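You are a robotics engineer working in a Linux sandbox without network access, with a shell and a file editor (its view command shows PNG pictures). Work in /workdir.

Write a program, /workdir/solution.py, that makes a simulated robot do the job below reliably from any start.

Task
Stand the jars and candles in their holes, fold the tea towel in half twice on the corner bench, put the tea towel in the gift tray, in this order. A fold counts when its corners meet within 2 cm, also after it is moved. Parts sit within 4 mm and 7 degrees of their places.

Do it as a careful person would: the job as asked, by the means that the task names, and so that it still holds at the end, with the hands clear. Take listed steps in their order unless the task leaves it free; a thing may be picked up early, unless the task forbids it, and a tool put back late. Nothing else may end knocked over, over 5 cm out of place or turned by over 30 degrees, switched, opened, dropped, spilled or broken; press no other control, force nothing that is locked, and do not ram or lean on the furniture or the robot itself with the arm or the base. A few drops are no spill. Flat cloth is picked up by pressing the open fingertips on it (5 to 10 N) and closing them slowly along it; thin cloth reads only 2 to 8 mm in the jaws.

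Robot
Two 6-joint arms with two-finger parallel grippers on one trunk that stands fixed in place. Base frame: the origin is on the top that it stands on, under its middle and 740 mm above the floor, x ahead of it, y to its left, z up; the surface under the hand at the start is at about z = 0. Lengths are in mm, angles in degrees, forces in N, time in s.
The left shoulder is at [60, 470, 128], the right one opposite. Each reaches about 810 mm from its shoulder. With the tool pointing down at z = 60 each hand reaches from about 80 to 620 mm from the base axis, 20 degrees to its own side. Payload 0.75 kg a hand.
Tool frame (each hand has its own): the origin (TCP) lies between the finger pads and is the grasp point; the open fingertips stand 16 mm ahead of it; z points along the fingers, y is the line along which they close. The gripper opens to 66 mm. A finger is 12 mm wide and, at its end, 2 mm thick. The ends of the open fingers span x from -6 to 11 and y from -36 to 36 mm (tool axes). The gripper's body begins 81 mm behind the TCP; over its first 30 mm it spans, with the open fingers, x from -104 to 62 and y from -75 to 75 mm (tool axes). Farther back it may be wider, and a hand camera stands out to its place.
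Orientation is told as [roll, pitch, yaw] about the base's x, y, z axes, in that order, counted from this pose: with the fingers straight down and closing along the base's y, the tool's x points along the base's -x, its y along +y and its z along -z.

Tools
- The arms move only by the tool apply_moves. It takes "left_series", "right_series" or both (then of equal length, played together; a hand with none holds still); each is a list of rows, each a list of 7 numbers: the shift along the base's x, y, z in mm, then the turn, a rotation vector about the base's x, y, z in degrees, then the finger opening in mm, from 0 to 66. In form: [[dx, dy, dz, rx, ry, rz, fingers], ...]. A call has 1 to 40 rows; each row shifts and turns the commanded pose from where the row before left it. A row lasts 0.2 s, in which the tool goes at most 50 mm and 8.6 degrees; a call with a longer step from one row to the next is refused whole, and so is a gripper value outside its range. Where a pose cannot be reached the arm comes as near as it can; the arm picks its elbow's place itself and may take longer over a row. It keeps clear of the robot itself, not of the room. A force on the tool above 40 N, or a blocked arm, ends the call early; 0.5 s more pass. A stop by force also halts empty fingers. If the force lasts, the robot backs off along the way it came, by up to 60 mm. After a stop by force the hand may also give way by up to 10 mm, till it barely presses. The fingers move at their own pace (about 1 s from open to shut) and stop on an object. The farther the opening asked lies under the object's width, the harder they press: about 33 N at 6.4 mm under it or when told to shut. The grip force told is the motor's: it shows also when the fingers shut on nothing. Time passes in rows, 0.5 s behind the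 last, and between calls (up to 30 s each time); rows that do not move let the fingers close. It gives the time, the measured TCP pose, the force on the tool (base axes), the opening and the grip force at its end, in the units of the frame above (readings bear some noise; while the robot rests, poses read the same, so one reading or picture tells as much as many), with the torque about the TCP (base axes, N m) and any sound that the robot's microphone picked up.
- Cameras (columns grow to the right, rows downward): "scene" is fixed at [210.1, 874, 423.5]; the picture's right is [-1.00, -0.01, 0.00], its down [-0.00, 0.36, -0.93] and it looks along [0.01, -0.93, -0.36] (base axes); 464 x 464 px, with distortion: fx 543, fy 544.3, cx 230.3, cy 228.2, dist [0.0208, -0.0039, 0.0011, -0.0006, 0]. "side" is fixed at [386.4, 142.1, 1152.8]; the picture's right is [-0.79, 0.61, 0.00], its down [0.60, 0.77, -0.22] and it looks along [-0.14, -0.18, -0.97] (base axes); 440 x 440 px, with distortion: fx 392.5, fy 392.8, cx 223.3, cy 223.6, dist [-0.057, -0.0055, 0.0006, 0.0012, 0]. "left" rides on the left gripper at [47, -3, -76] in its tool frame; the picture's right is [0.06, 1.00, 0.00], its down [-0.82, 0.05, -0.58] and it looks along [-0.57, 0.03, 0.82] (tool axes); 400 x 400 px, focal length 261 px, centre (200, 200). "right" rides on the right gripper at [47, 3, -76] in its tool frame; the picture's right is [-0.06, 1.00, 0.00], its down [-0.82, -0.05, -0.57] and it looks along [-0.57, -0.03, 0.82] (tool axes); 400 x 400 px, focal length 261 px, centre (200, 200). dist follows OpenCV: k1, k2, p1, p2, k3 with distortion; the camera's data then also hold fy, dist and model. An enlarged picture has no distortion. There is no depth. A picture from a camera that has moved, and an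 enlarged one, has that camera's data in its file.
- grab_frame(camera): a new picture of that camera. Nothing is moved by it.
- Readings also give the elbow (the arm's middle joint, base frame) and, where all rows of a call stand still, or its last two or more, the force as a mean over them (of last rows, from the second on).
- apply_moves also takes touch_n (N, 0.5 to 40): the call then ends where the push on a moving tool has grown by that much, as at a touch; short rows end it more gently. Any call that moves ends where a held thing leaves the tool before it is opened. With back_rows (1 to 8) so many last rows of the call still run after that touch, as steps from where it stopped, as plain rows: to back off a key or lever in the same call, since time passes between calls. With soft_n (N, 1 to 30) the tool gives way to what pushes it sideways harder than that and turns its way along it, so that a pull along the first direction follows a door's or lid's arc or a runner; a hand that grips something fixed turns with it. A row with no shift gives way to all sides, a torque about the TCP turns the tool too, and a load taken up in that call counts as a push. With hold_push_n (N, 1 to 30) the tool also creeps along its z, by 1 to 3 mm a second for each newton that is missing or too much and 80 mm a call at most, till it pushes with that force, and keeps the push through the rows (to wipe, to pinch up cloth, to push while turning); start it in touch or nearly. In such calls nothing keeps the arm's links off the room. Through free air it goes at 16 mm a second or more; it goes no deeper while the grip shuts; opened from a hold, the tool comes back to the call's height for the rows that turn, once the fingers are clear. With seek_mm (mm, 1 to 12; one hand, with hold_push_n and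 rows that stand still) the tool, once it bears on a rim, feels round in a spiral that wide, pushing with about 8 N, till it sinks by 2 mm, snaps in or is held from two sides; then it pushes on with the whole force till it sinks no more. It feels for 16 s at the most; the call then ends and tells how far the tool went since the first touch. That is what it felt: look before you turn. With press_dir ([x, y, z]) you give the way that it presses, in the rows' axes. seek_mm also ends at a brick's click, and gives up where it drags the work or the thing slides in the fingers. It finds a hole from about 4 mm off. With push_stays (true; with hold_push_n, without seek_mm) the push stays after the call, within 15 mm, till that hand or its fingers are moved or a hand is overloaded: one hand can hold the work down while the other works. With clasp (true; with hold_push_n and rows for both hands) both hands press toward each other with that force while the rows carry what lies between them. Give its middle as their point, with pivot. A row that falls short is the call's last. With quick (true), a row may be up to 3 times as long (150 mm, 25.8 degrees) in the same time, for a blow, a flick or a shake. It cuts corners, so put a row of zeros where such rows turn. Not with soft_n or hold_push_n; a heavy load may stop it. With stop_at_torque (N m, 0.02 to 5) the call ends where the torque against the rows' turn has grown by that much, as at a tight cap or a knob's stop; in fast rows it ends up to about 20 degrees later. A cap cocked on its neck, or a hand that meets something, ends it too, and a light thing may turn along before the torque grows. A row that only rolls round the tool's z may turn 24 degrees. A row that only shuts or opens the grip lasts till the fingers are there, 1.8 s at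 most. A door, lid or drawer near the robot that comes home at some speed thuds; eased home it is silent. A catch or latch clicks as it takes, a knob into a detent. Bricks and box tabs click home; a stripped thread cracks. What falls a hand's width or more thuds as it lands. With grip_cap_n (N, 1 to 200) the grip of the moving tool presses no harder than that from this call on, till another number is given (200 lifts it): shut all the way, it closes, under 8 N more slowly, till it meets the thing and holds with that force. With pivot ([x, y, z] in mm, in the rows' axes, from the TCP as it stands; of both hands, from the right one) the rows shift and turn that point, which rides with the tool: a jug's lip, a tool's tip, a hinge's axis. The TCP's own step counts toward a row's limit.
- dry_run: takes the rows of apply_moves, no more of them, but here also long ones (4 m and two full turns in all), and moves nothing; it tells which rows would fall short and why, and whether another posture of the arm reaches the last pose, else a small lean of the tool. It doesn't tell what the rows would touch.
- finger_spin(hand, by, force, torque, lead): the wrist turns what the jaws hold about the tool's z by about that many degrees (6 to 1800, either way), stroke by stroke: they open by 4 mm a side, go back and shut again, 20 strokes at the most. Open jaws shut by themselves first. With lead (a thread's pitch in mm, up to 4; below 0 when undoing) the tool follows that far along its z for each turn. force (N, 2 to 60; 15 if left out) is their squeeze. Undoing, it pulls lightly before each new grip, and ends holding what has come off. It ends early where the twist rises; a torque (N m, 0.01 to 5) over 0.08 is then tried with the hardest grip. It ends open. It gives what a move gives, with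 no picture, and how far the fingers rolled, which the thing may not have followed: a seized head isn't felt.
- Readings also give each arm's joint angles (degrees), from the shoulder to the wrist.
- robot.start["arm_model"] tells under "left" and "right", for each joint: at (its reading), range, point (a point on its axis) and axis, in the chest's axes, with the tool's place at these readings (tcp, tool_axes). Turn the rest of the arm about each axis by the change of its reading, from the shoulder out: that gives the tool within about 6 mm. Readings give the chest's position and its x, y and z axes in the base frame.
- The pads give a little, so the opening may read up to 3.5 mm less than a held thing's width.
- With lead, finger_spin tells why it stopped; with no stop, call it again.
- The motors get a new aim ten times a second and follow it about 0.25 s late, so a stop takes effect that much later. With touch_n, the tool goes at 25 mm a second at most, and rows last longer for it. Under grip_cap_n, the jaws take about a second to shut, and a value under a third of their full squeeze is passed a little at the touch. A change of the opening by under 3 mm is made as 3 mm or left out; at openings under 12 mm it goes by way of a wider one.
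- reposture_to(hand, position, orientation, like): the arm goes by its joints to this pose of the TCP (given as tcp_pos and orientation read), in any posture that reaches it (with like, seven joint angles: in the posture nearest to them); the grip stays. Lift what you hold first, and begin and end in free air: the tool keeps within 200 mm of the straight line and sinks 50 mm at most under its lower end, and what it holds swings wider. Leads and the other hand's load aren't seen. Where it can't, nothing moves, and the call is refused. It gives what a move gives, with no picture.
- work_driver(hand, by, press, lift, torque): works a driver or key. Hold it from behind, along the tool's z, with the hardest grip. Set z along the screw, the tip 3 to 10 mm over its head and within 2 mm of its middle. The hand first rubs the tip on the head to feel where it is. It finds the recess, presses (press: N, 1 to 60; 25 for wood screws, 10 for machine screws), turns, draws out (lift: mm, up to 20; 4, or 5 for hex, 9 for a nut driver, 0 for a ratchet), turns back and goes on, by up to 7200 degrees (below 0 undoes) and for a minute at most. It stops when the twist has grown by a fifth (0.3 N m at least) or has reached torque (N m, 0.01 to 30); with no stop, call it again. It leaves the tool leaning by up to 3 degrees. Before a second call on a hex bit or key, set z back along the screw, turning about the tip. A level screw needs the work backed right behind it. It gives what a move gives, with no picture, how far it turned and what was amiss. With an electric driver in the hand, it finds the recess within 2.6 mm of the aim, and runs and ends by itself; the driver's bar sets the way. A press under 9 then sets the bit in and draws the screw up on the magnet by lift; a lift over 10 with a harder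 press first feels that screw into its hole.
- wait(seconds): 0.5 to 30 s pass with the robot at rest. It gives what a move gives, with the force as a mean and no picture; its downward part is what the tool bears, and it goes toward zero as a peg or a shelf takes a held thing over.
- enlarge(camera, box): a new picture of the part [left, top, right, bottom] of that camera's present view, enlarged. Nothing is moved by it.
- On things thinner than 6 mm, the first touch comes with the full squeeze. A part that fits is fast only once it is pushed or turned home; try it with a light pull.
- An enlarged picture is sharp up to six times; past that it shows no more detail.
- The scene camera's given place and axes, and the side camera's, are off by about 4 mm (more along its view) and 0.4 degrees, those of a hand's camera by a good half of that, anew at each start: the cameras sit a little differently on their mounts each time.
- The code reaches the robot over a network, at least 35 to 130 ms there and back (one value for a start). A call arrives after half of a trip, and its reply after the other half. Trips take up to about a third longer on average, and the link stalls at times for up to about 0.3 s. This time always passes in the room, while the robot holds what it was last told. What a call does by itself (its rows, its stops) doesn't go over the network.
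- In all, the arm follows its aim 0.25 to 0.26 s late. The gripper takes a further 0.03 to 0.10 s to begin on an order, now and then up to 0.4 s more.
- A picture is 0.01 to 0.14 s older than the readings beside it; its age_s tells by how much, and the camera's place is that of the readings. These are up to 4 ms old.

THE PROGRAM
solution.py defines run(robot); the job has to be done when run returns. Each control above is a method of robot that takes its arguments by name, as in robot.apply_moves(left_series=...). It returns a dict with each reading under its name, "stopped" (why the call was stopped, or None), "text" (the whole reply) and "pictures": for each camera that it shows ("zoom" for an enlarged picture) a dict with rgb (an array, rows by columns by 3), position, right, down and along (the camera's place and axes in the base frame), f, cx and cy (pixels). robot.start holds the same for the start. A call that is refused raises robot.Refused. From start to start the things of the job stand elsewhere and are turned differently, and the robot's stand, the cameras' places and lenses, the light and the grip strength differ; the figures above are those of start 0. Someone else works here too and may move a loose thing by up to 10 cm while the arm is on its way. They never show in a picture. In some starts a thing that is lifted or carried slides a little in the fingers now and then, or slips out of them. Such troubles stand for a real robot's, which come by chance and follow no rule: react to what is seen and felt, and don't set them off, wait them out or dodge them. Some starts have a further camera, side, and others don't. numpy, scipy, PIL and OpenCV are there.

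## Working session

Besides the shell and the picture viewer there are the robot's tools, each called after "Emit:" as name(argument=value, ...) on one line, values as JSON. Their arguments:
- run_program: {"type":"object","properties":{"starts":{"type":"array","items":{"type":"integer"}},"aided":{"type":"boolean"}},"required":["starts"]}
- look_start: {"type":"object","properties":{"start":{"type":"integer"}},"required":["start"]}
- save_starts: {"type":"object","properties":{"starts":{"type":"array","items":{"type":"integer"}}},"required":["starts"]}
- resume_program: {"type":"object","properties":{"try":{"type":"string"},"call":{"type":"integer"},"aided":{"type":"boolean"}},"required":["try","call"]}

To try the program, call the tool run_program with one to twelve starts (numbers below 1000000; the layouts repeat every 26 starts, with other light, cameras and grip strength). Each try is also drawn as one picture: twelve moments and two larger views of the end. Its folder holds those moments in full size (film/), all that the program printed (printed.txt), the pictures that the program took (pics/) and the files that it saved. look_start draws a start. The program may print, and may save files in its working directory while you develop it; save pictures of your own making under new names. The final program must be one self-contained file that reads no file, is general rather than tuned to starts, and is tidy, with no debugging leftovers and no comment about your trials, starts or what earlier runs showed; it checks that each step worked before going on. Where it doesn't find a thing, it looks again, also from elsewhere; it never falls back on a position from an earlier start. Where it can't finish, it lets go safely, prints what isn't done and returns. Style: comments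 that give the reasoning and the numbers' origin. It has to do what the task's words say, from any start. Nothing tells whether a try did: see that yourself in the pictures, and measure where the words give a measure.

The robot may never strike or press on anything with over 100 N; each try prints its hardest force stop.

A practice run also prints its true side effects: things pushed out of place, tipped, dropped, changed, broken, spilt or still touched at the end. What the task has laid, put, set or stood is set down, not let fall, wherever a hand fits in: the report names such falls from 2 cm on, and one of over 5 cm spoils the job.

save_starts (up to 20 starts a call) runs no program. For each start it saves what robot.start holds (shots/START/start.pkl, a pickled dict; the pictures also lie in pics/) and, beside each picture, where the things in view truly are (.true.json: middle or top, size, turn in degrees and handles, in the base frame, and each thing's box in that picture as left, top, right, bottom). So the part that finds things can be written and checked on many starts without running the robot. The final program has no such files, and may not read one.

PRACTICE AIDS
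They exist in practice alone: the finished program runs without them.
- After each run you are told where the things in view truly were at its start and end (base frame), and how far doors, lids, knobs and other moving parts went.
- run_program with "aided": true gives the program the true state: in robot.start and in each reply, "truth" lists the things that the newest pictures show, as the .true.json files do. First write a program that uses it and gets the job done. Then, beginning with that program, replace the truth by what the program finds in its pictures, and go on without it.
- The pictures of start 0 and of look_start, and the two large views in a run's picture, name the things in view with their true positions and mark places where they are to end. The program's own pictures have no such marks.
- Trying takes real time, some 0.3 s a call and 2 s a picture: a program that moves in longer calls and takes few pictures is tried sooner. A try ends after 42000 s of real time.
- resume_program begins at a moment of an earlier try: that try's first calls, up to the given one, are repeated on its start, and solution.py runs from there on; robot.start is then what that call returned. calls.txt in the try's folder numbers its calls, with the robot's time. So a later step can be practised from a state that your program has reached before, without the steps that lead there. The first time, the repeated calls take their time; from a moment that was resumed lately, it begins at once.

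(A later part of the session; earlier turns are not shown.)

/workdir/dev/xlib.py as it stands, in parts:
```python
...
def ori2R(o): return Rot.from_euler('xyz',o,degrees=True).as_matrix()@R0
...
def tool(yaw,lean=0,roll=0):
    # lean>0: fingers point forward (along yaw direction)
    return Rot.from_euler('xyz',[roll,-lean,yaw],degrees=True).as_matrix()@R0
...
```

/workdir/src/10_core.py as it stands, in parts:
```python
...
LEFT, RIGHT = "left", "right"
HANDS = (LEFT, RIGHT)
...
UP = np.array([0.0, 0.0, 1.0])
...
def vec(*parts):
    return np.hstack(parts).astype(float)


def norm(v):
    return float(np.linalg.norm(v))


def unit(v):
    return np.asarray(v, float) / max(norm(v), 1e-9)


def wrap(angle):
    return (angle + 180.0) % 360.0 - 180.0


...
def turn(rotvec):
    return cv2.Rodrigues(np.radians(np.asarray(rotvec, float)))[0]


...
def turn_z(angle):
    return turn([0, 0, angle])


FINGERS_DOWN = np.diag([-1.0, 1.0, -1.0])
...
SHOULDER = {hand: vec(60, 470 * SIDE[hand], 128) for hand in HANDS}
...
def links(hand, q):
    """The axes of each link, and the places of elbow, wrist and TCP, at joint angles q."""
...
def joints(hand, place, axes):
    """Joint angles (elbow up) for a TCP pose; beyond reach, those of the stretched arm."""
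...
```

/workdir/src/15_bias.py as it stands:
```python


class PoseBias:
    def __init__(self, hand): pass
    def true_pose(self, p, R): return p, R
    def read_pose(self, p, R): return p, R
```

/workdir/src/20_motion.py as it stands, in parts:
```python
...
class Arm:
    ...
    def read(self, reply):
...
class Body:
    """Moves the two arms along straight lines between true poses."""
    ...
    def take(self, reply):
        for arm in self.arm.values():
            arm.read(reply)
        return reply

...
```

View /workdir/viz/a.png

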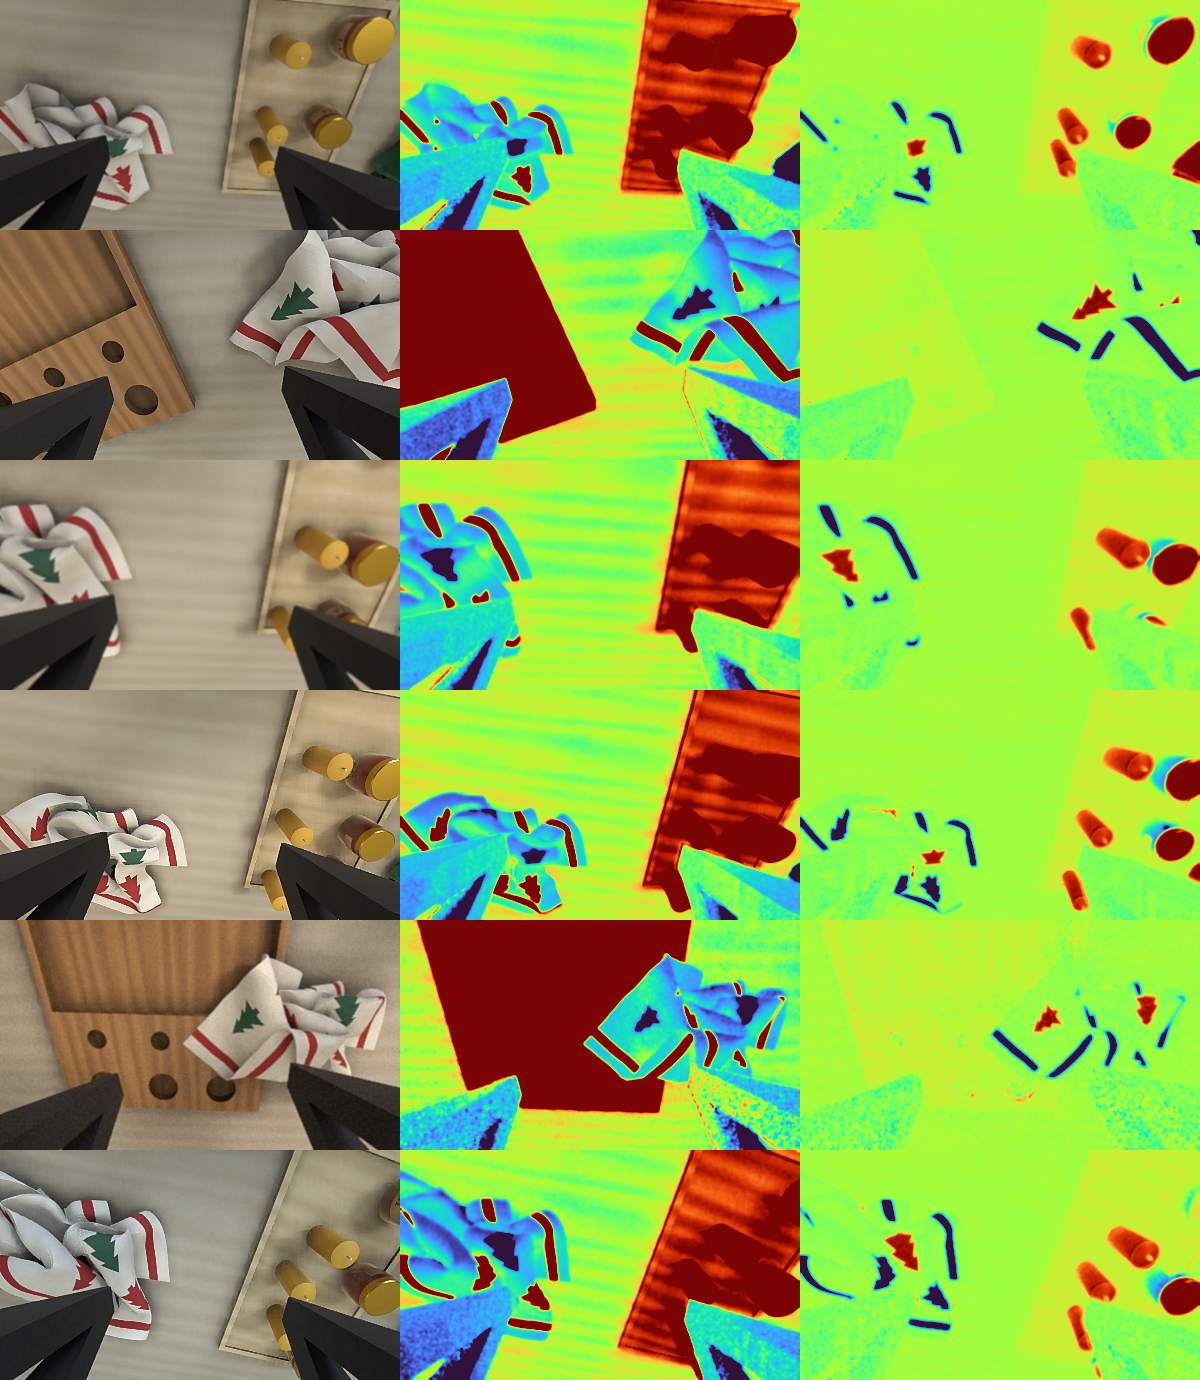

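```bash
cd /workdir; cat > dev/tips.py <<'E'
import pickle,cv2,numpy as np
from scipy.ndimage import map_coordinates
np.set_printoptions(precision=2,suppress=True,linewidth=200)
import sys; sys.path.insert(0,'dev'); from xlib import ori2R
np.set_printoptions(precision=2,suppress=True,linewidth=200)
for h in('left','right'):
  out=[]
  for s in range(26):
    d=pickle.load(open(f'shots/{s}/start.pkl','rb')); p=d['pictures'][h]
    g=cv2.GaussianBlur(p['rgb'].astype('f4').max(2),(0,0),.7); g4=cv2.resize(g,None,fx=4,fy=4,interpolation=cv2.INTER_CUBIC)
    R=ori2R(d[h+'_orientation']); Rm=np.array([p['right'],p['down'],p['along']])@R; C=R.T@(p['position']-d[h+'_tcp_pos'])
    row=[]
    for side,seed in((0,(215,95)),(1,(225,310))):
        m=(g4<75).astype('u1'); m=cv2.morphologyEx(m,cv2.MORPH_OPEN,np.ones((9,9)))
        x0,x1=(70,150) if side==0 else (260,340)
        m=m[480:960,x0*4:x1*4]; n,l=cv2.connectedComponents(m); k=np.bincount(l[m>0]).argmax()
        c=max(cv2.findContours((l==k).astype('u1'),0,1)[0],key=len); hull=cv2.approxPolyDP(cv2.convexHull(c),5,True)[:,0]
        hull=hull[(hull[:,0]>3)&(hull[:,0]<316)&(hull[:,1]<470)&(hull[:,1]>3)]
        if len(hull)!=2: row=None;break
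        hull=hull[np.argsort(hull[:,1])]; uv=(hull+.5)/4-.5+[x0,120]
        for u in uv:
            r=Rm.T@np.array([(u[0]-200)/p['f'],(u[1]-200)/p['f'],1]); row.append((C+r*(16-C[2])/r[2])[:2])
    if row: out.append(np.ravel(row))
  out=np.array(out); print(h,len(out),C,Rm.ravel()); print(out.mean(0),out.std(0)); print(out[:6])
E
python3 dev/tips.py
```

```text
left 9 [ 46.83  -2.97 -76.1 ] [ 0.06  1.   -0.   -0.82  0.05 -0.58 -0.58  0.04  0.82]
[  7.42 -35.26  -3.19 -35.02   7.35  32.7   -3.07  32.86] [1.51 1.88 2.09 1.93 1.37 1.76 1.7  1.61]
[[  8.88 -36.29  -0.89 -36.01   8.71  29.25  -1.46  29.54]
 [  5.89 -37.44  -4.3  -37.47   6.1   31.62  -4.33  32.05]
 [  5.77 -32.98  -4.34 -32.83   5.57  35.92  -6.31  35.41]
 [  6.62 -36.68  -4.09 -36.83   6.67  31.8   -3.41  31.94]
 [  9.65 -36.87  -1.07 -36.62   9.59  33.55  -1.15  33.74]
 [  9.46 -31.75  -0.26 -31.62   9.09  34.39  -0.59  34.65]]
right 2 [ 46.86   1.49 -75.51] [-0.06  1.   -0.   -0.82 -0.05 -0.58 -0.58 -0.03  0.82]
[  8.95 -33.77  -0.86 -33.92   8.87  30.72  -0.92  30.72] [1.46 1.91 1.   2.01 1.76 0.54 1.36 0.5 ]
[[ 10.4  -35.68   0.14 -35.93  10.63  30.18   0.44  30.22]
 [  7.49 -31.86  -1.87 -31.91   7.1   31.26  -2.28  31.22]]
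```

```bash
cd /workdir; rm src/15_bias.py; cat > src/30_picture.py <<'E'


# ---------------------------------------------------------------- pictures

def blur(image, sigma):
    return cv2.GaussianBlur(image.astype(np.float32), (0, 0), sigma)


def sample(image, pixels, outside=0.0):
    """The image's values at the (column, row) pairs in `pixels`."""
    shape = pixels.shape[:-1]
    flat = np.nan_to_num(pixels.reshape(-1, 2), nan=-9.0)
    return ndimage.map_coordinates(image, flat.T[::-1], order=1, cval=outside, output=float).reshape(shape)


def disc(radius):
    return cv2.getStructuringElement(cv2.MORPH_ELLIPSE, (2 * int(radius) + 1,) * 2)


def grow(mask, radius):
    return cv2.dilate(mask.astype(np.uint8), disc(radius)) > 0


def shrink(mask, radius):
    return cv2.erode(mask.astype(np.uint8), disc(radius)) > 0


class Lens:
    """A pinhole camera; the columns of `axes` are its right, down and along."""

    def __init__(self, place, axes, focal, centre):
        self.place, self.axes, self.focal, self.centre = place, axes, focal, centre

    def moved(self, change):
        """This camera turned about itself by change[:3] and shifted by change[3:]."""
        return Lens(self.place + change[3:], turn(change[:3]) @ self.axes, self.focal, self.centre)

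    def pixels(self, points):
        seen = (points - self.place) @ self.axes
        depth = np.where(seen[..., 2:] > 1, seen[..., 2:], np.nan)
        return self.focal * seen[..., :2] / depth + self.centre

    def rays(self, pixels):
        flat = (np.asarray(pixels, float) - self.centre) / self.focal
        return np.concatenate([flat, np.ones_like(flat[..., :1])], -1) @ self.axes.T

    def on_level(self, pixels, height):
        """Where the pixels' rays meet the level plane at that height."""
        rays = self.rays(pixels)
        return self.place + rays * (height - self.place[2]) / np.minimum(rays[..., 2:], -1e-6)


class Plan:
    """A level grid over part of the bench: x runs along its columns, y along its rows."""

    def __init__(self, low, high, step):
        self.low, self.step = vec(low[:2]), step
        self.xy = np.dstack(np.meshgrid(np.arange(low[0], high[0], step), np.arange(low[1], high[1], step)))
        self.shape = self.xy.shape[:2]

    def points(self, height):
        return np.dstack([self.xy, np.full(self.shape, float(height))])

    def draw(self, lens, image, height):
        """A picture's channel as it would look from above if all lay at that height."""
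        at = np.nan_to_num(lens.pixels(self.points(height)), nan=-9.0).astype(np.float32)
        return cv2.remap(image.astype(np.float32), at[..., 0], at[..., 1], cv2.INTER_LINEAR)

    def cell(self, points):
        return (np.asarray(points)[..., :2] - self.low) / self.step

    def place(self, cells):
        return np.asarray(cells) * self.step + self.low


# One finger's outline as the hand camera sees it, in tool axes, with the jaws shut; measured
# in pictures. The first four points are its flank, its end and its inner edge.
FINGER_OUTLINE = np.array([[11.2, 6.6, 4.0], [7.4, 1.0, 16.0], [-3.1, 1.0, 16.0], [-9.0, 0.0, -4.0]])
FINGER_HULL = np.array([[9, 0, 17.5], [-5, 0, 17.5], [9, 3, 17.5], [-24, -0.5, -48], [26, -0.5, -38],
                        [29, 27, -38], [-24, 30, -48]], float)


class Picture:
    """A hand camera's picture with its true pose and its colours told apart.

    Colours are logarithms of channel ratios, counted from the bench's own tint, so that they
    depend neither on shade nor on the camera's colour cast. Measured this way, `warmth` (red to
    blue) is -0.1 on the towel's white, 0 on the bench, 0.2 on the board and 0.7 on the tray;
    `yellow` (green to blue, less red to green) is 0 on all these, 0.5 on wax, over 0.7 on
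    lids and below -0.5 on red."""

    def __init__(self, hand, rgb, lens, tool, opening, tint=None):
        self.hand, self.lens, self.tool = hand, lens, tool
        self.rgb = rgb.astype(np.float32)
        self.free = ~self.fingers(opening)
        log = np.log(blur(self.rgb, 0.9) + 3)
        ratios = np.dstack([log[..., 0] - log[..., 1], log[..., 1] - log[..., 2]])
        self.tint = self.bench_tint(ratios) if tint is None else tint
        red, green = np.moveaxis(ratios - self.tint, -1, 0).astype(np.float32)
        self.warmth, self.yellow, self.redness = red + green, green - red, red
        self.light = blur(self.rgb[..., :2].mean(2), 0.6)

    def fingers(self, opening):
        place, axes = self.tool
        mask = np.zeros(self.rgb.shape[:2], np.uint8)
        for side in (1, -1):
            corners = (FINGER_HULL + [0, opening / 2, 0]) * [1, side, 1]
            pixels = self.lens.pixels(corners @ axes.T + place)
            cv2.fillConvexPoly(mask, cv2.convexHull(np.round(pixels).astype(np.int32)), 1)
        return mask > 0

    def bench_tint(self, ratios):
        """The commonest pale, warm tint among the pixels that fall on the bench."""
        rows, columns = np.indices(self.free.shape)
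        spots = self.lens.on_level(np.dstack([columns, rows]), 0)
        use = self.free & (self.rgb.min(2) > 45) & (abs(spots[..., 0] - 280) < 300) & (abs(spots[..., 1]) < 560)
        counts, reds, greens = np.histogram2d(*ratios[use].T, bins=110, range=[[-0.2, 0.24], [-0.1, 0.34]])
        peak = np.unravel_index(blur(counts, 4).argmax(), counts.shape)
        return vec(reds[peak[0]], greens[peak[1]]) + 0.002

    @property
    def wood(self):
        return self.free & (self.warmth > 0.38) & (abs(self.yellow - 0.04) < 0.2) & (self.light > 12)

    @property
    def bench(self):
        return self.free & (abs(self.warmth - 0.02) < 0.07) & (abs(self.yellow) < 0.1) & (self.light > 35)

    @property
    def woodiness(self):
        """Linear in the pixel's mix, so that it places edges truly: 0 on the bench, however shaded."""
        return blur(self.rgb[..., 0] - self.rgb[..., 2] * np.exp(self.tint.sum()), 0.6)


def find_edges(image, pixels, normals, span, floor):
    """Along each normal, the offset within `span` pixels where the image rises most steeply."""
    offsets = np.arange(-span, span + 0.01, 0.25)
    line = pixels[:, None] + offsets[:, None] * normals[:, None]
    rise = (sample(image, line + 0.8 * normals[:, None], np.nan)
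            - sample(image, line - 0.8 * normals[:, None], np.nan))
    best = np.nan_to_num(rise, nan=-1e9).argmax(1)
    steepest = rise[np.arange(len(best)), best]
    return offsets[best], (steepest > floor) & (best > 0) & (best < len(offsets) - 1) & ~np.isnan(rise).any(1)


def fit_edges(outline, measure, start, spread, spans):
    """Fits a model's parameters so that its outline lies on the picture's edges.

    outline(x) gives the outline's pixels and those of points just beside them, along the
    outline and across it; measure(pixels, normals, span) gives offsets and their validity;
    `spread` is how far each parameter may be expected from `start`.
    Gives the parameters, their information matrix and which points lie on an edge."""
    x = vec(start)
    for span in spans:
        pixels, along, across = outline(x)
        normals = (along - pixels)[:, ::-1] * [1, -1]
        normals /= np.linalg.norm(normals, axis=1, keepdims=True) + 1e-9
        normals *= np.sign(((across - pixels) * normals).sum(1))[:, None]
        offsets, valid = measure(pixels, normals, span)
        edges = (pixels + offsets[:, None] * normals)[valid]

        def misfit(x):
            return np.nan_to_num(((outline(x)[0][valid] - edges) * normals[valid]).sum(1))

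        scale = max(0.5, span / 5)
        for _ in range(4):
            error = misfit(x)
            slopes = np.array([misfit(x + d) - error for d in np.diag(np.full(len(x), 1e-2))]).T / 1e-2
            weighted = slopes.T / (scale ** 2 + error ** 2)
            information = weighted @ slopes
            prior = np.diag(1 / vec(spread) ** 2)
            x = x - np.linalg.solve(information + prior, weighted @ error + prior @ (x - start))
    valid[valid] = abs(misfit(x)) < 1.0
    return x, information, valid


def camera_offset(picture):
    """How far the camera sits from its told place on the hand (tool axes), from the open fingers."""
    place, axes = picture.tool
    points, along, across = [], [], []
    for side in (1, -1):
        corners = (FINGER_OUTLINE + [0, 33, 0]) * [1, side, 1]
        for a, b, outward in zip(corners, corners[1:], ([0, 0, 1], [0, -side, 0], [0, -side, 0])):
            for share in np.linspace(0.15, 0.85, 12):
                points.append(a + share * (b - a))
                along.append(unit(b - a))
                across.append(outward)
    points, along, across = (np.array(v) @ axes.T for v in (points, along, across))
    points = points + place

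    def outline(offset):
        lens = picture.lens.moved(vec(0, 0, 0, axes @ offset))
        return lens.pixels(points), lens.pixels(points + along), lens.pixels(points + across)

    # The fingers are dark and without colour: all else is brighter in at least one channel.
    bright = np.minimum(blur(picture.rgb.max(2), 0.6), 130)
    offset, _, on_edge = fit_edges(outline, lambda *at: find_edges(bright, *at, floor=8),
                                   np.zeros(3), [3, 3, 3], (16, 10, 5, 3))
    return offset, on_edge.mean()
E
cat > dev/off.py <<'E'
import sys,pickle,glob,json; sys.path.insert(0,'/workdir/dev')
import numpy as np
_src=''.join(open(p).read() for p in sorted(glob.glob('/workdir/src/*.py')))
exec(compile(_src,'/workdir/dev/_all.py','exec')); open('/workdir/dev/_all.py','w').write(_src)
np.set_printoptions(precision=2,suppress=True,linewidth=200)
def ori2R(o): return Rotation.from_euler('xyz',o,degrees=True).as_matrix()@FINGERS_DOWN
def rawpic(h,p,last,rgb=None,tint=None):
    ax=Rotation.from_matrix(np.array([p['right'],p['down'],p['along']]).T).as_matrix()
    return Picture(h,p['rgb'] if rgb is None else rgb,Lens(vec(p['position']),ax,p['f'],vec(p['cx'],p['cy'])),(vec(last[h+'_tcp_pos']),ori2R(last[h+'_orientation'])),last[h+'_opening'],tint)
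def shot(s): return pickle.load(open(f'/workdir/shots/{s}/start.pkl','rb'))
def truth(s): return json.load(open(f'/workdir/shots/{s}/pics/000_scene.true.json'))['things']
E
cat > dev/t4.py <<'E'
exec(open('/workdir/dev/off.py').read())
ims=[]
for h in HANDS:
    O=[];M=[]
    for s in range(26):
        d=shot(s); P=rawpic(h,d['pictures'][h],d); o,q=camera_offset(P); m=P.tool[1].T@(P.lens.place-P.tool[0]); O.append(vec(o,q,m,m+o,P.tint))
        if s<3:
            L=P.lens.moved(vec(0,0,0,P.tool[1]@o)); P.lens=L; im=(255*(P.rgb[...,::-1]/255)**.6).astype('u1').copy(); f=P.fingers(66); im[f&~shrink(f,1)]=(0,255,0)
            for side in(1,-1):
                u=L.pixels(((FINGER_OUTLINE+[0,33,0])*[1,side,1])@P.tool[1].T+P.tool[0])
                for v in u: im[int(round(v[1])),int(round(v[0]))]=(0,0,255)
            ims.append(im)
    O=np.array(O); print(O[:8]); print(O.mean(0),O.std(0),O.min(0),sep='\n')
cv2.imwrite('viz/a.png',np.vstack([np.hstack(ims[:3]),np.hstack(ims[3:])]))
E
python3 dev/t4.py
```

```text
[[  2.35  -0.99  -1.77   0.54  47.23  -2.97 -76.31  49.58  -3.96 -78.09   0.08   0.15]
 [  0.85   2.92  -5.36   0.58  46.86  -2.81 -75.93  47.71   0.12 -81.28   0.06   0.13]
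 [  0.48   3.4   -4.31   0.57  47.06  -3.18 -76.53  47.54   0.22 -80.84   0.15   0.17]
 [  1.08   2.8    1.06   0.6   46.83  -2.84 -75.8   47.91  -0.04 -74.74   0.1    0.15]
 [  1.5   -1.46   0.68   0.56  46.66  -2.78 -76.03  48.16  -4.24 -75.35   0.05   0.14]
 [ -1.25  -1.33  -1.23   0.58  47.03  -2.77 -76.29  45.79  -4.09 -77.52   0.08   0.15]
 [ -0.14  -3.    -3.66   0.56  47.36  -2.65 -75.93  47.21  -5.65 -79.59   0.1    0.16]
 [  0.87   2.39  -0.21   0.56  47.03  -2.64 -76.2   47.91  -0.24 -76.41   0.09   0.12]]
[  0.25   0.41  -1.74   0.55  46.96  -2.81 -76.13  47.22  -2.39 -77.87   0.08   0.14]
[1.74 1.73 2.11 0.04 0.18 0.15 0.16 1.76 1.72 2.11 0.02 0.02]
[ -3.44  -3.    -5.74   0.43  46.66  -3.18 -76.53  43.36  -5.65 -81.84   0.01   0.09]
[[ -1.04  -1.8   -4.76   0.57  48.5    3.34 -75.48  47.45   1.54 -80.24   0.07   0.13]
 [  2.08  -1.12  -2.67   0.56  45.4    2.84 -75.86  47.48   1.72 -78.53   0.12   0.16]
 [ -1.61   2.9   -3.41   0.56  48.05   1.46 -75.21  46.44   4.36 -78.62   0.06   0.13]
 [  0.85   0.59  -5.41   0.6   45.9    3.14 -75.69  46.75   3.73 -81.1    0.08   0.13]
 [ -1.22  -4.83   0.23   0.54  46.39   4.35 -75.59  45.17  -0.48 -75.36   0.2    0.21]
 [  0.21  -1.8   -2.24   0.53  46.72   4.89 -75.73  46.93   3.09 -77.97   0.1    0.17]
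 [ -2.13  -3.81  -4.25   0.53  47.76   3.64 -75.32  45.63  -0.17 -79.57   0.17   0.2 ]
 [ -3.3    0.06  -1.78   0.58  47.96   4.41 -75.13  44.66   4.48 -76.92   0.06   0.12]]
[ -0.07  -0.19  -2.51   0.54  46.94   2.76 -75.46  46.87   2.57 -77.97   0.1    0.16]
[1.92 2.32 1.68 0.04 1.07 1.11 0.18 1.75 2.08 1.69 0.04 0.03]
[ -3.3   -4.83  -5.41   0.46  44.92   1.06 -75.86  44.12  -0.48 -81.1    0.01   0.08]
```

View /workdir/viz/a.png

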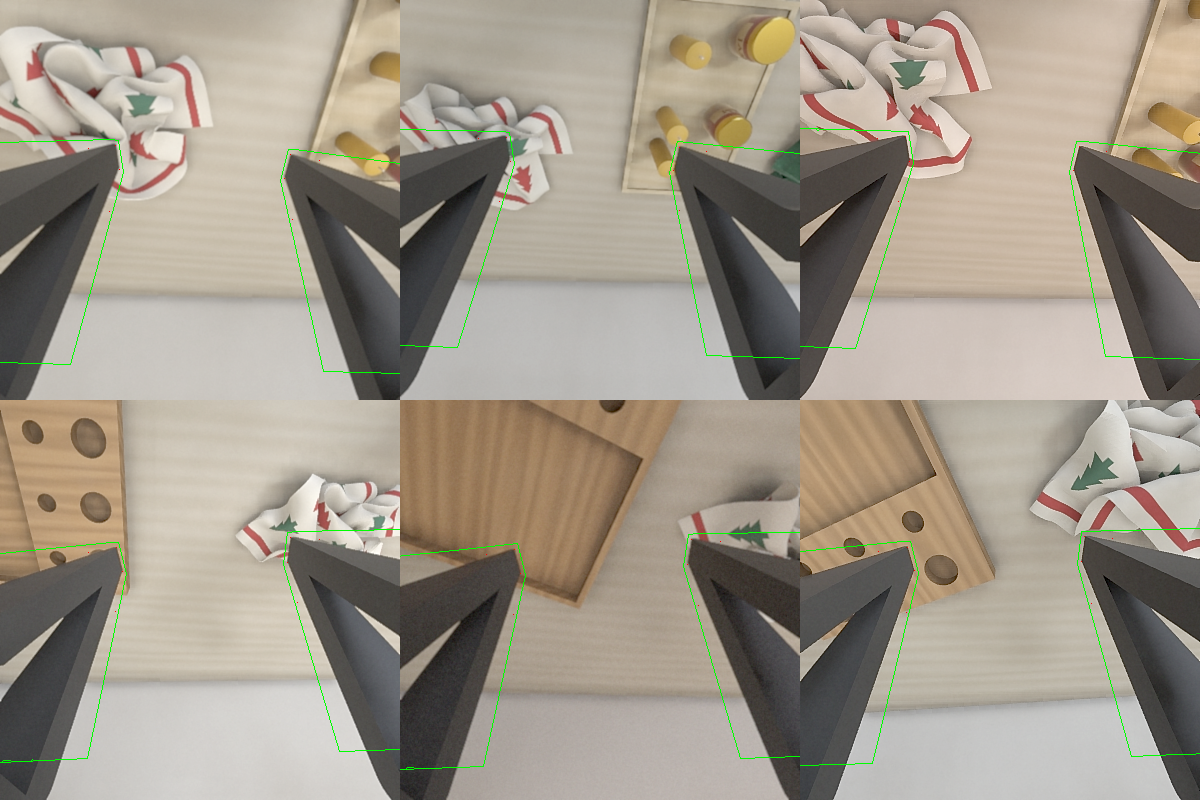

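```bash
cd /workdir; cat > dev/t5.py <<'E'
exec(open('/workdir/dev/off.py').read())
Ps=[rawpic(h,shot(s)['pictures'][h],shot(s)) for h in HANDS for s in range(26)]
FINGER_OUTLINE[:]=[[9.5,4,4],[7.4,1,16],[-3.1,1,16],[-9,3,-4]]
for it in range(5):
    res=[camera_offset(P) for P in Ps]; off=np.array([r[0] for r in res]); print(off.mean(0),off.std(0),np.mean([r[1] for r in res]),np.min([r[1] for r in res]))
    off-=off.mean(0)
    def pts(x):
        O=FINGER_OUTLINE.copy(); O[0,0]=x[0];O[1,:2]=x[1:3];O[2,:2]=x[3:5];O[3,1]=x[5]
        p=[];al=[];ac=[]
        for side in(1,-1):
            c=(O+[0,33,0])*[1,side,1]
            for a,b,o in zip(c,c[1:],([0,0,1],[0,-side,0],[0,-side,0])):
                for t in np.linspace(.15,.85,8): p.append(a+t*(b-a));al.append(unit(b-a));ac.append(o)
        return O,np.array(p),np.array(al),np.array(ac)
    Ls=[P.lens.moved(vec(0,0,0,P.tool[1]@o)) for P,o in zip(Ps,off)]; Bs=[np.minimum(blur(P.rgb.max(2),.6),130) for P in Ps]
    def outline(x):
        _,p,al,ac=pts(x)
        return [np.vstack([L.pixels(v@P.tool[1].T+P.tool[0]) for L,P in zip(Ls,Ps)]) for v in(p,p+al,p+ac)]
    def meas(px,n,span):
        r=[find_edges(B,px[i*48:i*48+48],n[i*48:i*48+48],span,8) for i,B in enumerate(Bs)]
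        return np.hstack([a for a,b in r]),np.hstack([b for a,b in r])
    O=FINGER_OUTLINE; x,_,v=fit_edges(outline,meas,vec(O[0,0],O[1,:2],O[2,:2],O[3,1]),[9]*6,(8,4,3))
    FINGER_OUTLINE[:]=pts(x)[0]; print(FINGER_OUTLINE.ravel(),v.mean())
E
python3 dev/t5.py
```

```text
[-0.68  0.11 -2.49] [1.89 2.08 2.07] 0.7104700854700854 0.5555555555555556
[11.68  4.    4.    8.77  0.19 16.   -1.44  0.16 16.   -9.    2.4  -4.  ] 0.9342948717948718
[-0.04  0.09  0.01] [1.85 2.05 2.01] 0.96875 0.8611111111111112
[11.72  4.    4.    8.8   0.19 16.   -1.36  0.16 16.   -9.    2.39 -4.  ] 0.9667467948717948
[-0.    0.09  0.01] [1.85 2.05 2.01] 0.9700854700854701 0.8472222222222222
[11.72  4.    4.    8.81  0.19 16.   -1.37  0.16 16.   -9.    2.39 -4.  ] 0.9639423076923077
[-0.01  0.09  0.01] [1.85 2.05 2.01] 0.969551282051282 0.8472222222222222
[11.71  4.    4.    8.81  0.19 16.   -1.36  0.16 16.   -9.    2.39 -4.  ] 0.9663461538461539
[-0.    0.09  0.01] [1.85 2.05 2.01] 0.9692841880341879 0.8333333333333334
[11.71  4.    4.    8.81  0.19 16.   -1.36  0.16 16.   -9.    2.39 -4.  ] 0.9627403846153846
```

```bash
cd /workdir; python3 - <<'E'
s=open('src/30_picture.py').read()
a=s.index("FINGER_OUTLINE = "); b=s.index("class Picture")
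s=s[:a]+'''FINGER_OUTLINE = np.array([[11.7, 4.0, 4.0], [8.8, 0.2, 16.0], [-1.4, 0.2, 16.0], [-9.0, 2.4, -4.0]])
FINGER_HULL = np.array([[10, -0.5, 17], [-2.5, -0.5, 17], [10, 3, 17], [-33, 7, -62], [22, 4, -30],
                        [23, 25, -30], [-33, 36, -62]], float)


'''+s[b:]
s=s.replace("# in pictures. The first four points are its flank, its end and its inner edge.","# in pictures: its flank, its end and its inner edge. The hull encloses all of it that shows.")
open('src/30_picture.py','w').write(s)
E
cat > src/15_bias.py <<'E'


# ---------------------------------------------------------------- the arms' hidden errors

def cross_matrix(v):
    return np.cross(np.eye(3), v)


class PoseBias:
    """The difference between where an arm reads its hand and where the hand truly is.

    Each link, and the arm's foot, may sit a little turned and shifted. That gives 63 terms:
    21 that turn the hand, 21 that shift it and 21 that shift it through the links' levers."""

    SPREAD = vec([1.1] * 21, [1.8] * 21, [0.3] * 21)

    def __init__(self, hand):
        self.hand = hand
        self.terms = np.zeros(len(self.SPREAD))

    def effect(self, place, axes):
        """The matrix that takes the terms to the hand's turn and shift at this pose."""
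        frames, elbow, wrist, tcp = links(self.hand, joints(self.hand, place, axes))
        frames = [np.eye(3)] + frames
        pivots = [SHOULDER[self.hand]] * 3 + [elbow] + [wrist] * 3
        levers = [np.radians(cross_matrix(pivot - tcp)) @ frame for pivot, frame in zip(pivots, frames)]
        none = np.zeros((3, 21))
        return np.block([[np.hstack(frames), none, none], [none, np.hstack(frames), np.hstack(levers)]])

    def true_pose(self, place, axes):
        error = self.effect(place, axes) @ self.terms
        return place + error[3:], turn(error[:3]) @ axes

    def read_pose(self, place, axes):
        pose = place, axes
        for _ in range(2):
            error = self.effect(*pose) @ self.terms
            pose = place - error[3:], turn(-error[:3]) @ axes
        return pose
E
cat > src/40_tray.py <<'E'


# ---------------------------------------------------------------- the gift tray

# Measured in pictures, in the tray's own frame: x across it, y toward the holes.
TRAY_HALF, TRAY_TOP, TRAY_FLOOR = vec(128, 155), 24.0, 6.0
BAY_MIDDLE, BAY_HALF = vec(0, -57), vec(120, 90)
JAR, CANDLE = "jar", "candle"
HOLE_RADIUS = {JAR: 19.5, CANDLE: 11.5}
HOLES = [(kind, vec(x, y)) for kind, y in ((JAR, 122), (CANDLE, 62)) for x in (-75, 0, 75)]


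def box_sides(middle, half, count):
    """Points along a rectangle's sides and the outward normal at each."""
    points, normals = [], []
    for normal in ((1, 0), (0, 1), (-1, 0), (0, -1)):
        for share in np.linspace(-0.95, 0.95, count):
            points.append(middle + half * (vec(normal) + share * vec(normal[::-1])))
            normals.append(normal)
    return np.array(points), np.array(normals, float)


def circle(count):
    angles = np.linspace(0, 2 * np.pi, count, endpoint=False)
    return np.stack([np.cos(angles), np.sin(angles)], 1)


def raised(points, height):
    points = np.asarray(points, float)
    return np.concatenate([points[..., :2], np.broadcast_to(height, points.shape[:-1])[..., None]], -1)


class Tray:
    """The tray's pose on the bench: x, y and yaw."""

    def __init__(self, pose):
        self.pose = vec(pose)

    def to_base(self, points, height):
        return raised(points, height) @ turn_z(self.pose[2]).T + vec(self.pose[:2], 0)

    def to_own(self, points):
        return ((raised(points, 0) - vec(self.pose[:2], 0)) @ turn_z(self.pose[2]))[..., :2]

    def distance(self, points):
        """Level distance from the tray's outline; below 0 inside."""
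        return box_distance(self.to_own(points), TRAY_HALF)


def box_distance(points, half):
    beyond = abs(points) - half
    return np.linalg.norm(np.maximum(beyond, 0), axis=-1) + np.minimum(beyond.max(-1), 0)


def search_tray(picture):
    """Rough tray poses, best first: its outline must hold the wood, and its holes be dark."""
    plan = Plan((-80, -860), (800, 300), 4.0)
    wood = plan.draw(picture.lens, picture.wood, TRAY_TOP)
    bench = plan.draw(picture.lens, picture.bench, TRAY_TOP)
    if wood.sum() * plan.step ** 2 < 12000:
        return []
    light = plan.draw(picture.lens, np.log(picture.light + 5), TRAY_TOP)
    usual = blur(light * wood, 7) / (blur(wood, 7) + 1e-3)
    dark = blur(np.clip(usual - light, -0.1, 0.5) * (wood > 0.9), 1.0)
    reach = 56
    pattern = Plan((-reach * plan.step,) * 2, ((reach + 1) * plan.step,) * 2, plan.step)
    found = []
    for yaw in range(0, 360, 4):
        own = Tray((0, 0, yaw)).to_own(pattern.xy)
        rim = box_distance(own, TRAY_HALF)
        bay = box_distance(own - BAY_MIDDLE, BAY_HALF)
        holes = np.min([np.linalg.norm(own - at, axis=2) - HOLE_RADIUS[kind] for kind, at in HOLES], axis=0)
        shaded = 1.0 * (holes < 0) + 0.5 * ((bay < 0) & (bay > -12)) - 0.25 * ((holes > 3) & (bay > 3) & (rim < 0))
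        score = sum(cv2.matchTemplate(image, weight.astype(np.float32), cv2.TM_CCORR)
                    for image, weight in ((wood - bench, rim < 0), (dark, 12 * shaded)))
        _, best, _, cell = cv2.minMaxLoc(score)
        found.append((best, vec(plan.place(vec(cell) + reach), yaw)))
    found.sort(key=lambda entry: -entry[0])
    distinct = []
    for _, pose in found:
        if all(abs(wrap(pose[2] - other[2])) > 40 for other in distinct):
            distinct.append(pose)
    return distinct[:4]


def fit_tray(picture, tray, spread, spans):
    """The camera's turn and shift that lay the tray's outline and holes on the picture's edges.

    Gives that change, its information matrix, the number of points that lie on an edge, and
    their share of those that are in view."""
    ring = circle(24)
    inner = [box_sides(BAY_MIDDLE, BAY_HALF, 20)] + [(at + HOLE_RADIUS[kind] * ring, ring) for kind, at in HOLES]
    outer, outward = box_sides(0, TRAY_HALF, 24)
    # Where the camera faces a side of the tray, the outline against the bench is its foot.
    facing = ((tray.to_own(picture.lens.place) - outer) * outward).sum(1) > 0
    own = np.vstack([outer] + [points for points, _ in inner])
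    normals = np.vstack([-outward] + [normals for _, normals in inner])
    is_outer = np.arange(len(own)) < len(outer)
    heights = np.full(len(own), TRAY_TOP)
    heights[:len(outer)][facing] = 0
    points = [tray.to_base(own + step, heights) for step in (0, normals[:, ::-1] * [1, -1], normals)]
    wood, woodiness = picture.wood, picture.woodiness
    red = blur(picture.rgb[..., 0], 0.6)
    plain = grow(wood, 1) | grow(picture.free & (abs(picture.warmth - 0.1) < 0.15), 2) & picture.free
    in_view = np.zeros(len(own), bool)

    def outline(change):
        lens = picture.lens.moved(change)
        return [lens.pixels(p) for p in points]

    def measure(pixels, across, span):
        offsets, valid = find_edges(red, pixels, across, span, 5)
        offsets[is_outer], valid[is_outer] = find_edges(woodiness, pixels[is_outer], across[is_outer], span, 10)
        before, behind = (pixels + (offsets + step)[:, None] * across for step in (-3, 3))
        clear = (sample(wood, behind) > 0.9) & (np.where(is_outer, sample(plain, before), sample(wood, before)) > 0.9)
        in_view[:] = (sample(wood | picture.bench, pixels - 3 * across) > 0.9) & (
            sample(wood | picture.bench, pixels + 3 * across) > 0.9)
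        return offsets, valid & clear

    change, information, on_edge = fit_edges(outline, measure, np.zeros(6), spread, spans)
    return change, information, int(on_edge.sum()), (on_edge & in_view).sum() / max(in_view.sum(), 1)


class Survey:
    """A Kalman filter over both arms' hidden errors and the tray's pose, fed by views of the tray."""

    # What the model of the arms leaves unexplained in one view: degrees, then mm.
    VIEW_NOISE = np.diag(vec([0.15] * 3, [0.6] * 3) ** 2)

    def __init__(self, body):
        self.bias = {hand: body.arm[hand].bias for hand in HANDS}
        self.tray = None
        self.covariance = np.diag(vec(PoseBias.SPREAD, PoseBias.SPREAD, 0, 0, 0) ** 2)

    def loosen_tray(self, shift, yaw):
        self.covariance[-3:, -3:] += np.diag(vec(shift, shift, yaw) ** 2)

    def restart_tray(self, pose):
        self.tray = Tray(pose)
        self.covariance[-3:], self.covariance[:, -3:] = 0, 0
        self.loosen_tray(60, 20)

    def slopes(self, picture):
        """How the camera's pose, taken relative to the tray, follows the filter's state."""
        size = len(PoseBias.SPREAD)
        effect = self.bias[picture.hand].effect(*picture.read_pose)
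        effect[3:] += np.radians(cross_matrix(picture.tool[0] - picture.lens.place)) @ effect[:3]
        slopes = np.zeros((6, len(self.covariance)))
        first = HANDS.index(picture.hand) * size
        slopes[:, first:first + size] = effect
        slopes[3:5, -3:-1] = -np.eye(2)
        slopes[:, -1] = -vec(UP, np.radians(np.cross(UP, picture.lens.place - vec(self.tray.pose[:2], 0))))
        return slopes

    def doubt(self, picture):
        slopes = self.slopes(picture)
        return slopes @ self.covariance @ slopes.T + self.VIEW_NOISE

    def surprise(self, picture, change, information):
        return float(change @ np.linalg.solve(self.doubt(picture) + self.noise(information), change))

    @staticmethod
    def noise(information):
        # Neighbouring edge points err together, so they are worth less than their number.
        return np.linalg.inv(information / 3 + np.diag(1 / vec([8] * 3, [80] * 3) ** 2))

    def learn(self, picture, change, information):
        slopes = self.slopes(picture)
        gain = self.covariance @ slopes.T @ np.linalg.inv(self.doubt(picture) + self.noise(information))
        self.covariance -= gain @ slopes @ self.covariance
        self.covariance = (self.covariance + self.covariance.T) / 2
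        step = gain @ change
        for hand, terms in zip(HANDS, np.split(step[:-3], 2)):
            self.bias[hand].terms += terms
        self.tray.pose += step[-3:]
E
cat > src/45_eyes.py <<'E'


# ---------------------------------------------------------------- the hand cameras

class Eyes:
    """Takes the hand cameras' pictures, and keeps the tray and the arms' errors up to date by them."""

    def __init__(self, body):
        self.body, self.robot = body, body.robot
        self.survey = Survey(body)
        self.mount, self.offset, self.tint = {}, {}, {}
        for hand in HANDS:
            arm, shot = body.arm[hand], self.robot.start["pictures"][hand]
            told = self.told_lens(shot)
            self.mount[hand] = (arm.read_axes.T @ (told.place - arm.read_place), arm.read_axes.T @ told.axes)
            self.offset[hand], self.tint[hand] = np.zeros(3), None
            self.measure_mount(self.picture(hand, shot))

    @property
    def tray(self):
        return self.survey.tray

    @staticmethod
    def told_lens(shot):
        axes = Rotation.from_matrix(np.array([shot["right"], shot["down"], shot["along"]]).T).as_matrix()
        return Lens(vec(shot["position"]), axes, shot["f"], vec(shot["cx"], shot["cy"]))

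    def measure_mount(self, picture):
        offset, share = camera_offset(picture)
        if share > 0.7:
            self.offset[picture.hand] += offset
        return share > 0.7

    def poses(self, hand, told):
        """From a camera's told pose: the hand's pose as read and as it is, and the true camera."""
        mount_place, mount_axes = self.mount[hand]
        read_axes = told.axes @ mount_axes.T
        read_pose = told.place - read_axes @ mount_place, read_axes
        place, axes = self.body.arm[hand].bias.true_pose(*read_pose)
        lens = Lens(place + axes @ (mount_place + self.offset[hand]), axes @ mount_axes, told.focal, told.centre)
        return read_pose, (place, axes), lens

    def picture(self, hand, shot):
        told = self.told_lens(shot)
        read_pose, tool, lens = self.poses(hand, told)
        picture = Picture(hand, shot["rgb"], lens, tool, self.body.arm[hand].opening, self.tint[hand])
        picture.told, picture.read_pose = told, read_pose
        return picture

    def refresh(self, picture):
        picture.read_pose, picture.tool, picture.lens = self.poses(picture.hand, picture.told)

    def look(self, hand, points=None, margin=0.0):
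        """A new picture; with `points`, enlarged to hold them and `margin` mm around them."""
        if points is not None:
            place, axes = self.body.arm[hand].pose
            mount_place, mount_axes = self.mount[hand]
            shot = self.robot.start["pictures"][hand]
            size = shot["rgb"].shape[0]
            lens = Lens(place + axes @ (mount_place + self.offset[hand]), axes @ mount_axes,
                        shot["f"], vec(shot["cx"], shot["cy"]))
            around = np.reshape(points, (-1, 1, 3)) + margin * raised(circle(8), 0)
            pixels = np.clip(np.nan_to_num(lens.pixels(around.reshape(-1, 3))), 0, size)
            low, high = pixels.min(0), pixels.max(0)
            side = int(np.clip((high - low).max(), size / 5, size))
            left, top = np.clip((low + high - side) / 2, 0, size - side).astype(int).tolist()
            if side < 0.9 * size:
                reply = self.robot.enlarge(camera=hand, box=[left, top, left + side, top + side])
                return self.picture(hand, reply["pictures"]["zoom"])
        return self.picture(hand, self.robot.grab_frame(camera=hand)["pictures"][hand])

    def track_tray(self, picture, least=60):
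        """Learns from a picture that shows the tray where it is expected; says whether it did."""
        spread = np.sqrt(np.diag(self.survey.doubt(picture)))
        far = norm(picture.lens.place - vec(self.tray.pose[:2], 0))
        off = picture.lens.focal * (np.radians(spread[:3].max()) + spread[3:].max() / far)
        start = np.zeros(6) if off < 6 else self.aim_at_tray(picture, self.tray)
        change, information, count, share = fit_tray(
            picture, self.tray, 3 * spread + [1, 1, 1, 5, 5, 5], (9, 6, 4, 2.5), start)
        if count < least or share < 0.62 or self.survey.surprise(picture, change, information) > 40:
            return False
        self.survey.learn(picture, change, information)
        self.refresh(picture)
        return True

    @staticmethod
    def aim_at_tray(picture, tray):
        """The camera's turn that best lays the tray's outline over the wood in the picture."""
        own = Plan(-TRAY_HALF + 4, TRAY_HALF, 10.0).xy.reshape(-1, 2)
        points = tray.to_base(own, TRAY_TOP)
        rim, outward = box_sides(0, TRAY_HALF, 20)
        around = tray.to_base(rim + 14 * outward, TRAY_TOP / 2)
        wood = blur(1.0 * picture.wood - picture.bench, 1.5)

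        def score(turned):
            lens = picture.lens.moved(vec(picture.lens.axes @ turned, 0, 0, 0))
            return sample(wood, lens.pixels(points)).sum() - 2 * sample(wood, lens.pixels(around)).sum()

        best = np.zeros(3)
        for step, count in ((2.0, 4), (0.7, 2)):
            steps = step * np.arange(-count, count + 1)
            best = max((best + (a, b, c) for a in steps for b in steps for c in (-1.5 * step, 0, 1.5 * step)), key=score)
        return vec(picture.lens.axes @ best, 0, 0, 0)

    def find_tray(self, picture):
        """Looks for the tray anywhere in the picture; says whether it was found."""
        fits = []
        for pose in search_tray(picture):
            _, _, count, share = fit = fit_tray(picture, Tray(pose), [3, 3, 3, 25, 25, 12], (12, 9, 6, 4, 2.5))
            if count > 90 and share > 0.68:
                fits.append((count * share ** 2, pose, fit))
        if not fits:
            return False
        _, pose, (change, information, _, _) = max(fits, key=lambda entry: entry[0])
        self.survey.restart_tray(pose)
        self.survey.learn(picture, change, information)
        self.refresh(picture)
        return True
E
python3 - <<'E'
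s=open('/workdir/src/40_tray.py').read()
s=s.replace("def fit_tray(picture, tray, spread, spans):","def fit_tray(picture, tray, spread, spans, start=np.zeros(6)):").replace("fit_edges(outline, measure, np.zeros(6), spread, spans)","fit_edges(outline, measure, start, spread, spans)")
open('/workdir/src/40_tray.py','w').write(s)
E
cat >> dev/off.py <<'E'
class FakeRobot:
    def __init__(s,start): s.start=start
def mkeyes(st):
    b=Body(FakeRobot(shot(st%26) if isinstance(st,int) else st)); return b,Eyes(b)
E
cat > dev/t6.py <<'E'
exec(open('/workdir/dev/off.py').read()); import time
for st in(0,13):
    b,e=mkeyes(st); tr=truth(st)[0]; print(tr['centre'],tr['yaw'],e.offset)
    for i,f in enumerate(sorted(glob.glob(f'runs/004_start{st}/p*_right_*.pkl'))[:10]):
        d=pickle.load(open(f,'rb')); b.take(d['last']); P=e.picture(RIGHT,d['pic']); t=time.time()
        if i==0: ok=e.find_tray(P)
        else:
            c,I,n,sh=fit_tray(P,e.tray,[3,3,3,20,20,20],(9,6,4,2.5)); print('    ',c,n,round(sh,2),round(e.survey.surprise(P,c,I),1),end=' ')
            ok=e.track_tray(P)
        print(ok,e.tray.pose,round(time.time()-t,2),(P.read_pose[0]-d['last']['right_tcp_pos']))
for st in range(26):
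    b,e=mkeyes(st); tr=truth(st)[0]; P=e.picture(RIGHT,shot(st)['pictures'][RIGHT]); ok=e.find_tray(P)
    print(st,ok,ok and vec(e.tray.pose[:2]-tr['centre'][:2],wrap(e.tray.pose[2]-tr['yaw'])),end='; ')
E
python3 dev/t6.py
```

```text
[329.0, -428.0, 12.0] -6.0 {'left': array([ 2.12, -0.85,  0.33]), 'right': array([-0.97, -1.8 , -2.47])}
True [ 327.32 -432.11  351.72] 0.54 [-0.17  0.62  0.7 ]
     [ 1.39  1.88  0.39  4.17 -8.82 -1.06] 174 0.97 4.9 True [ 329.34 -425.19  354.7 ] 0.07 [-0.86  2.07 -0.34]
     [-0.02  0.07  0.13  0.38  0.67  0.84] 152 0.94 1.3 True [ 328.36 -425.05  354.57] 0.04 [-0.59  1.81  0.05]
     [ 0.52  1.08  0.04 -2.28 -0.87  0.21] 220 1.0 3.0 True [ 327.36 -423.1   354.42] 0.07 [-0.35 -0.4  -0.1 ]
     [-0.11  0.11 -0.11  0.17  0.6  -0.51] 153 0.98 1.0 True [ 327.36 -423.35  354.43] 0.04 [0.02 0.19 0.59]
     [ 0.59  0.35  0.19  2.29 -0.9   0.88] 155 0.98 3.4 True [ 325.77 -421.47  354.47] 0.04 [ 0.19  0.56 -0.5 ]
     [0.1  0.22 0.14 1.53 0.42 1.13] 191 0.98 2.2 True [ 325.27 -420.42  354.39] 0.04 [-0.   -0.14 -0.45]
     [-0.26  0.1   0.1   0.77  2.45  0.4 ] 171 0.95 0.9 True [ 325.37 -420.29  354.45] 0.04 [-0.27  0.45 -0.1 ]
     [-0.02 -0.05 -0.02  0.3   0.16  0.6 ] 157 0.96 0.5 True [ 325.25 -419.95  354.4 ] 0.04 [-1.    2.25  0.05]
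     [-0.19  0.14  0.15  1.31  0.   -0.1 ] 197 0.99 1.2 True [ 325.3  -419.62  354.49] 0.04 [ 0.02 -0.   -0.55]
[319.0, -244.0, 12.0] -154.0 {'left': array([-0.64, -1.52, -1.15]), 'right': array([0.62, 0.86, 1.66])}
True [ 312.87 -246.05  208.66] 0.54 [-0.2  -1.07 -0.38]
     [-0.36 -0.67  0.63 -6.16  4.04 -2.54] 204 1.0 2.5 True [ 320.98 -242.86  206.21] 0.07 [ 0.14 -1.82  0.21]
     [-0.02 -0.    0.08  0.25  0.06  0.65] 180 0.98 0.6 True [ 320.73 -242.58  206.19] 0.04 [ 0.14 -1.61 -0.19]
     [-0.1   0.1   0.08 -1.97  0.24 -0.03] 201 0.98 0.6 True [ 321.11 -241.58  206.11] 0.07 [ 0.66  0.5  -0.52]
     [-0.01 -0.16  0.03 -0.72 -0.09 -0.5 ] 157 0.99 0.3 True [ 320.94 -241.52  206.08] 0.04 [-0.13 -0.14 -0.42]
     [-0.14 -0.17 -0.    0.03  0.01 -0.05] 161 0.97 0.3 True [ 320.85 -240.95  206.19] 0.04 [-0.16 -0.64  0.24]
     [-0.1   0.13  0.02  0.49  0.36  0.96] 180 0.99 1.1 True [ 321.05 -240.58  206.15] 0.04 [0.24 0.1  0.32]
     [-0.09  0.14  0.13  0.8   0.23  0.63] 185 0.96 0.6 True [ 321.41 -240.46  206.12] 0.04 [-0.06  0.18 -0.34]
     [-0.27  0.13  0.04  0.4   1.3   1.23] 173 0.92 1.5 True [ 320.81 -240.4   206.21] 0.04 [ 0.26 -1.93 -0.09]
     [-0.09  0.14 -0.    1.13  0.16 -0.26] 187 0.97 0.3 True [ 320.64 -240.22  206.24] 0.04 [-0.08  0.03  0.36]
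0 True [-13.88   0.06  -3.37]; 1 False False; 2 True [11.5   1.75  2.84]; 3 True [0.89 5.72 1.03]; 4 True [-0.2  -2.01 -0.17]; 5 True [-8.77  2.81 -2.64]; 6 True [ 2.3  -4.31  0.82]; 7 False False; 8 True [ 4.19 -0.71  1.43]; 9 False False; 10 True [-1.41 -0.77 -0.78]; 11 False False; 12 True [-6.71  1.29 -2.78]; 13 False False; 14 True [10.92  1.63  3.02]; 15 False False; 16 True [-2.32  4.2  -0.53]; 17 True [ 9.4  -1.79  1.48]; 18 True [-7.83 -2.27 -2.65]; 19 True [-3.97 -3.5  -4.61]; 20 True [-1.33  1.14 -0.89]; 21 True [-1.36  1.1  -0.67]; 22 False False; 23 False False; 24 True [0.83 2.69 2.29]; 25 True [-2.76 -0.95  0.33]; 
```

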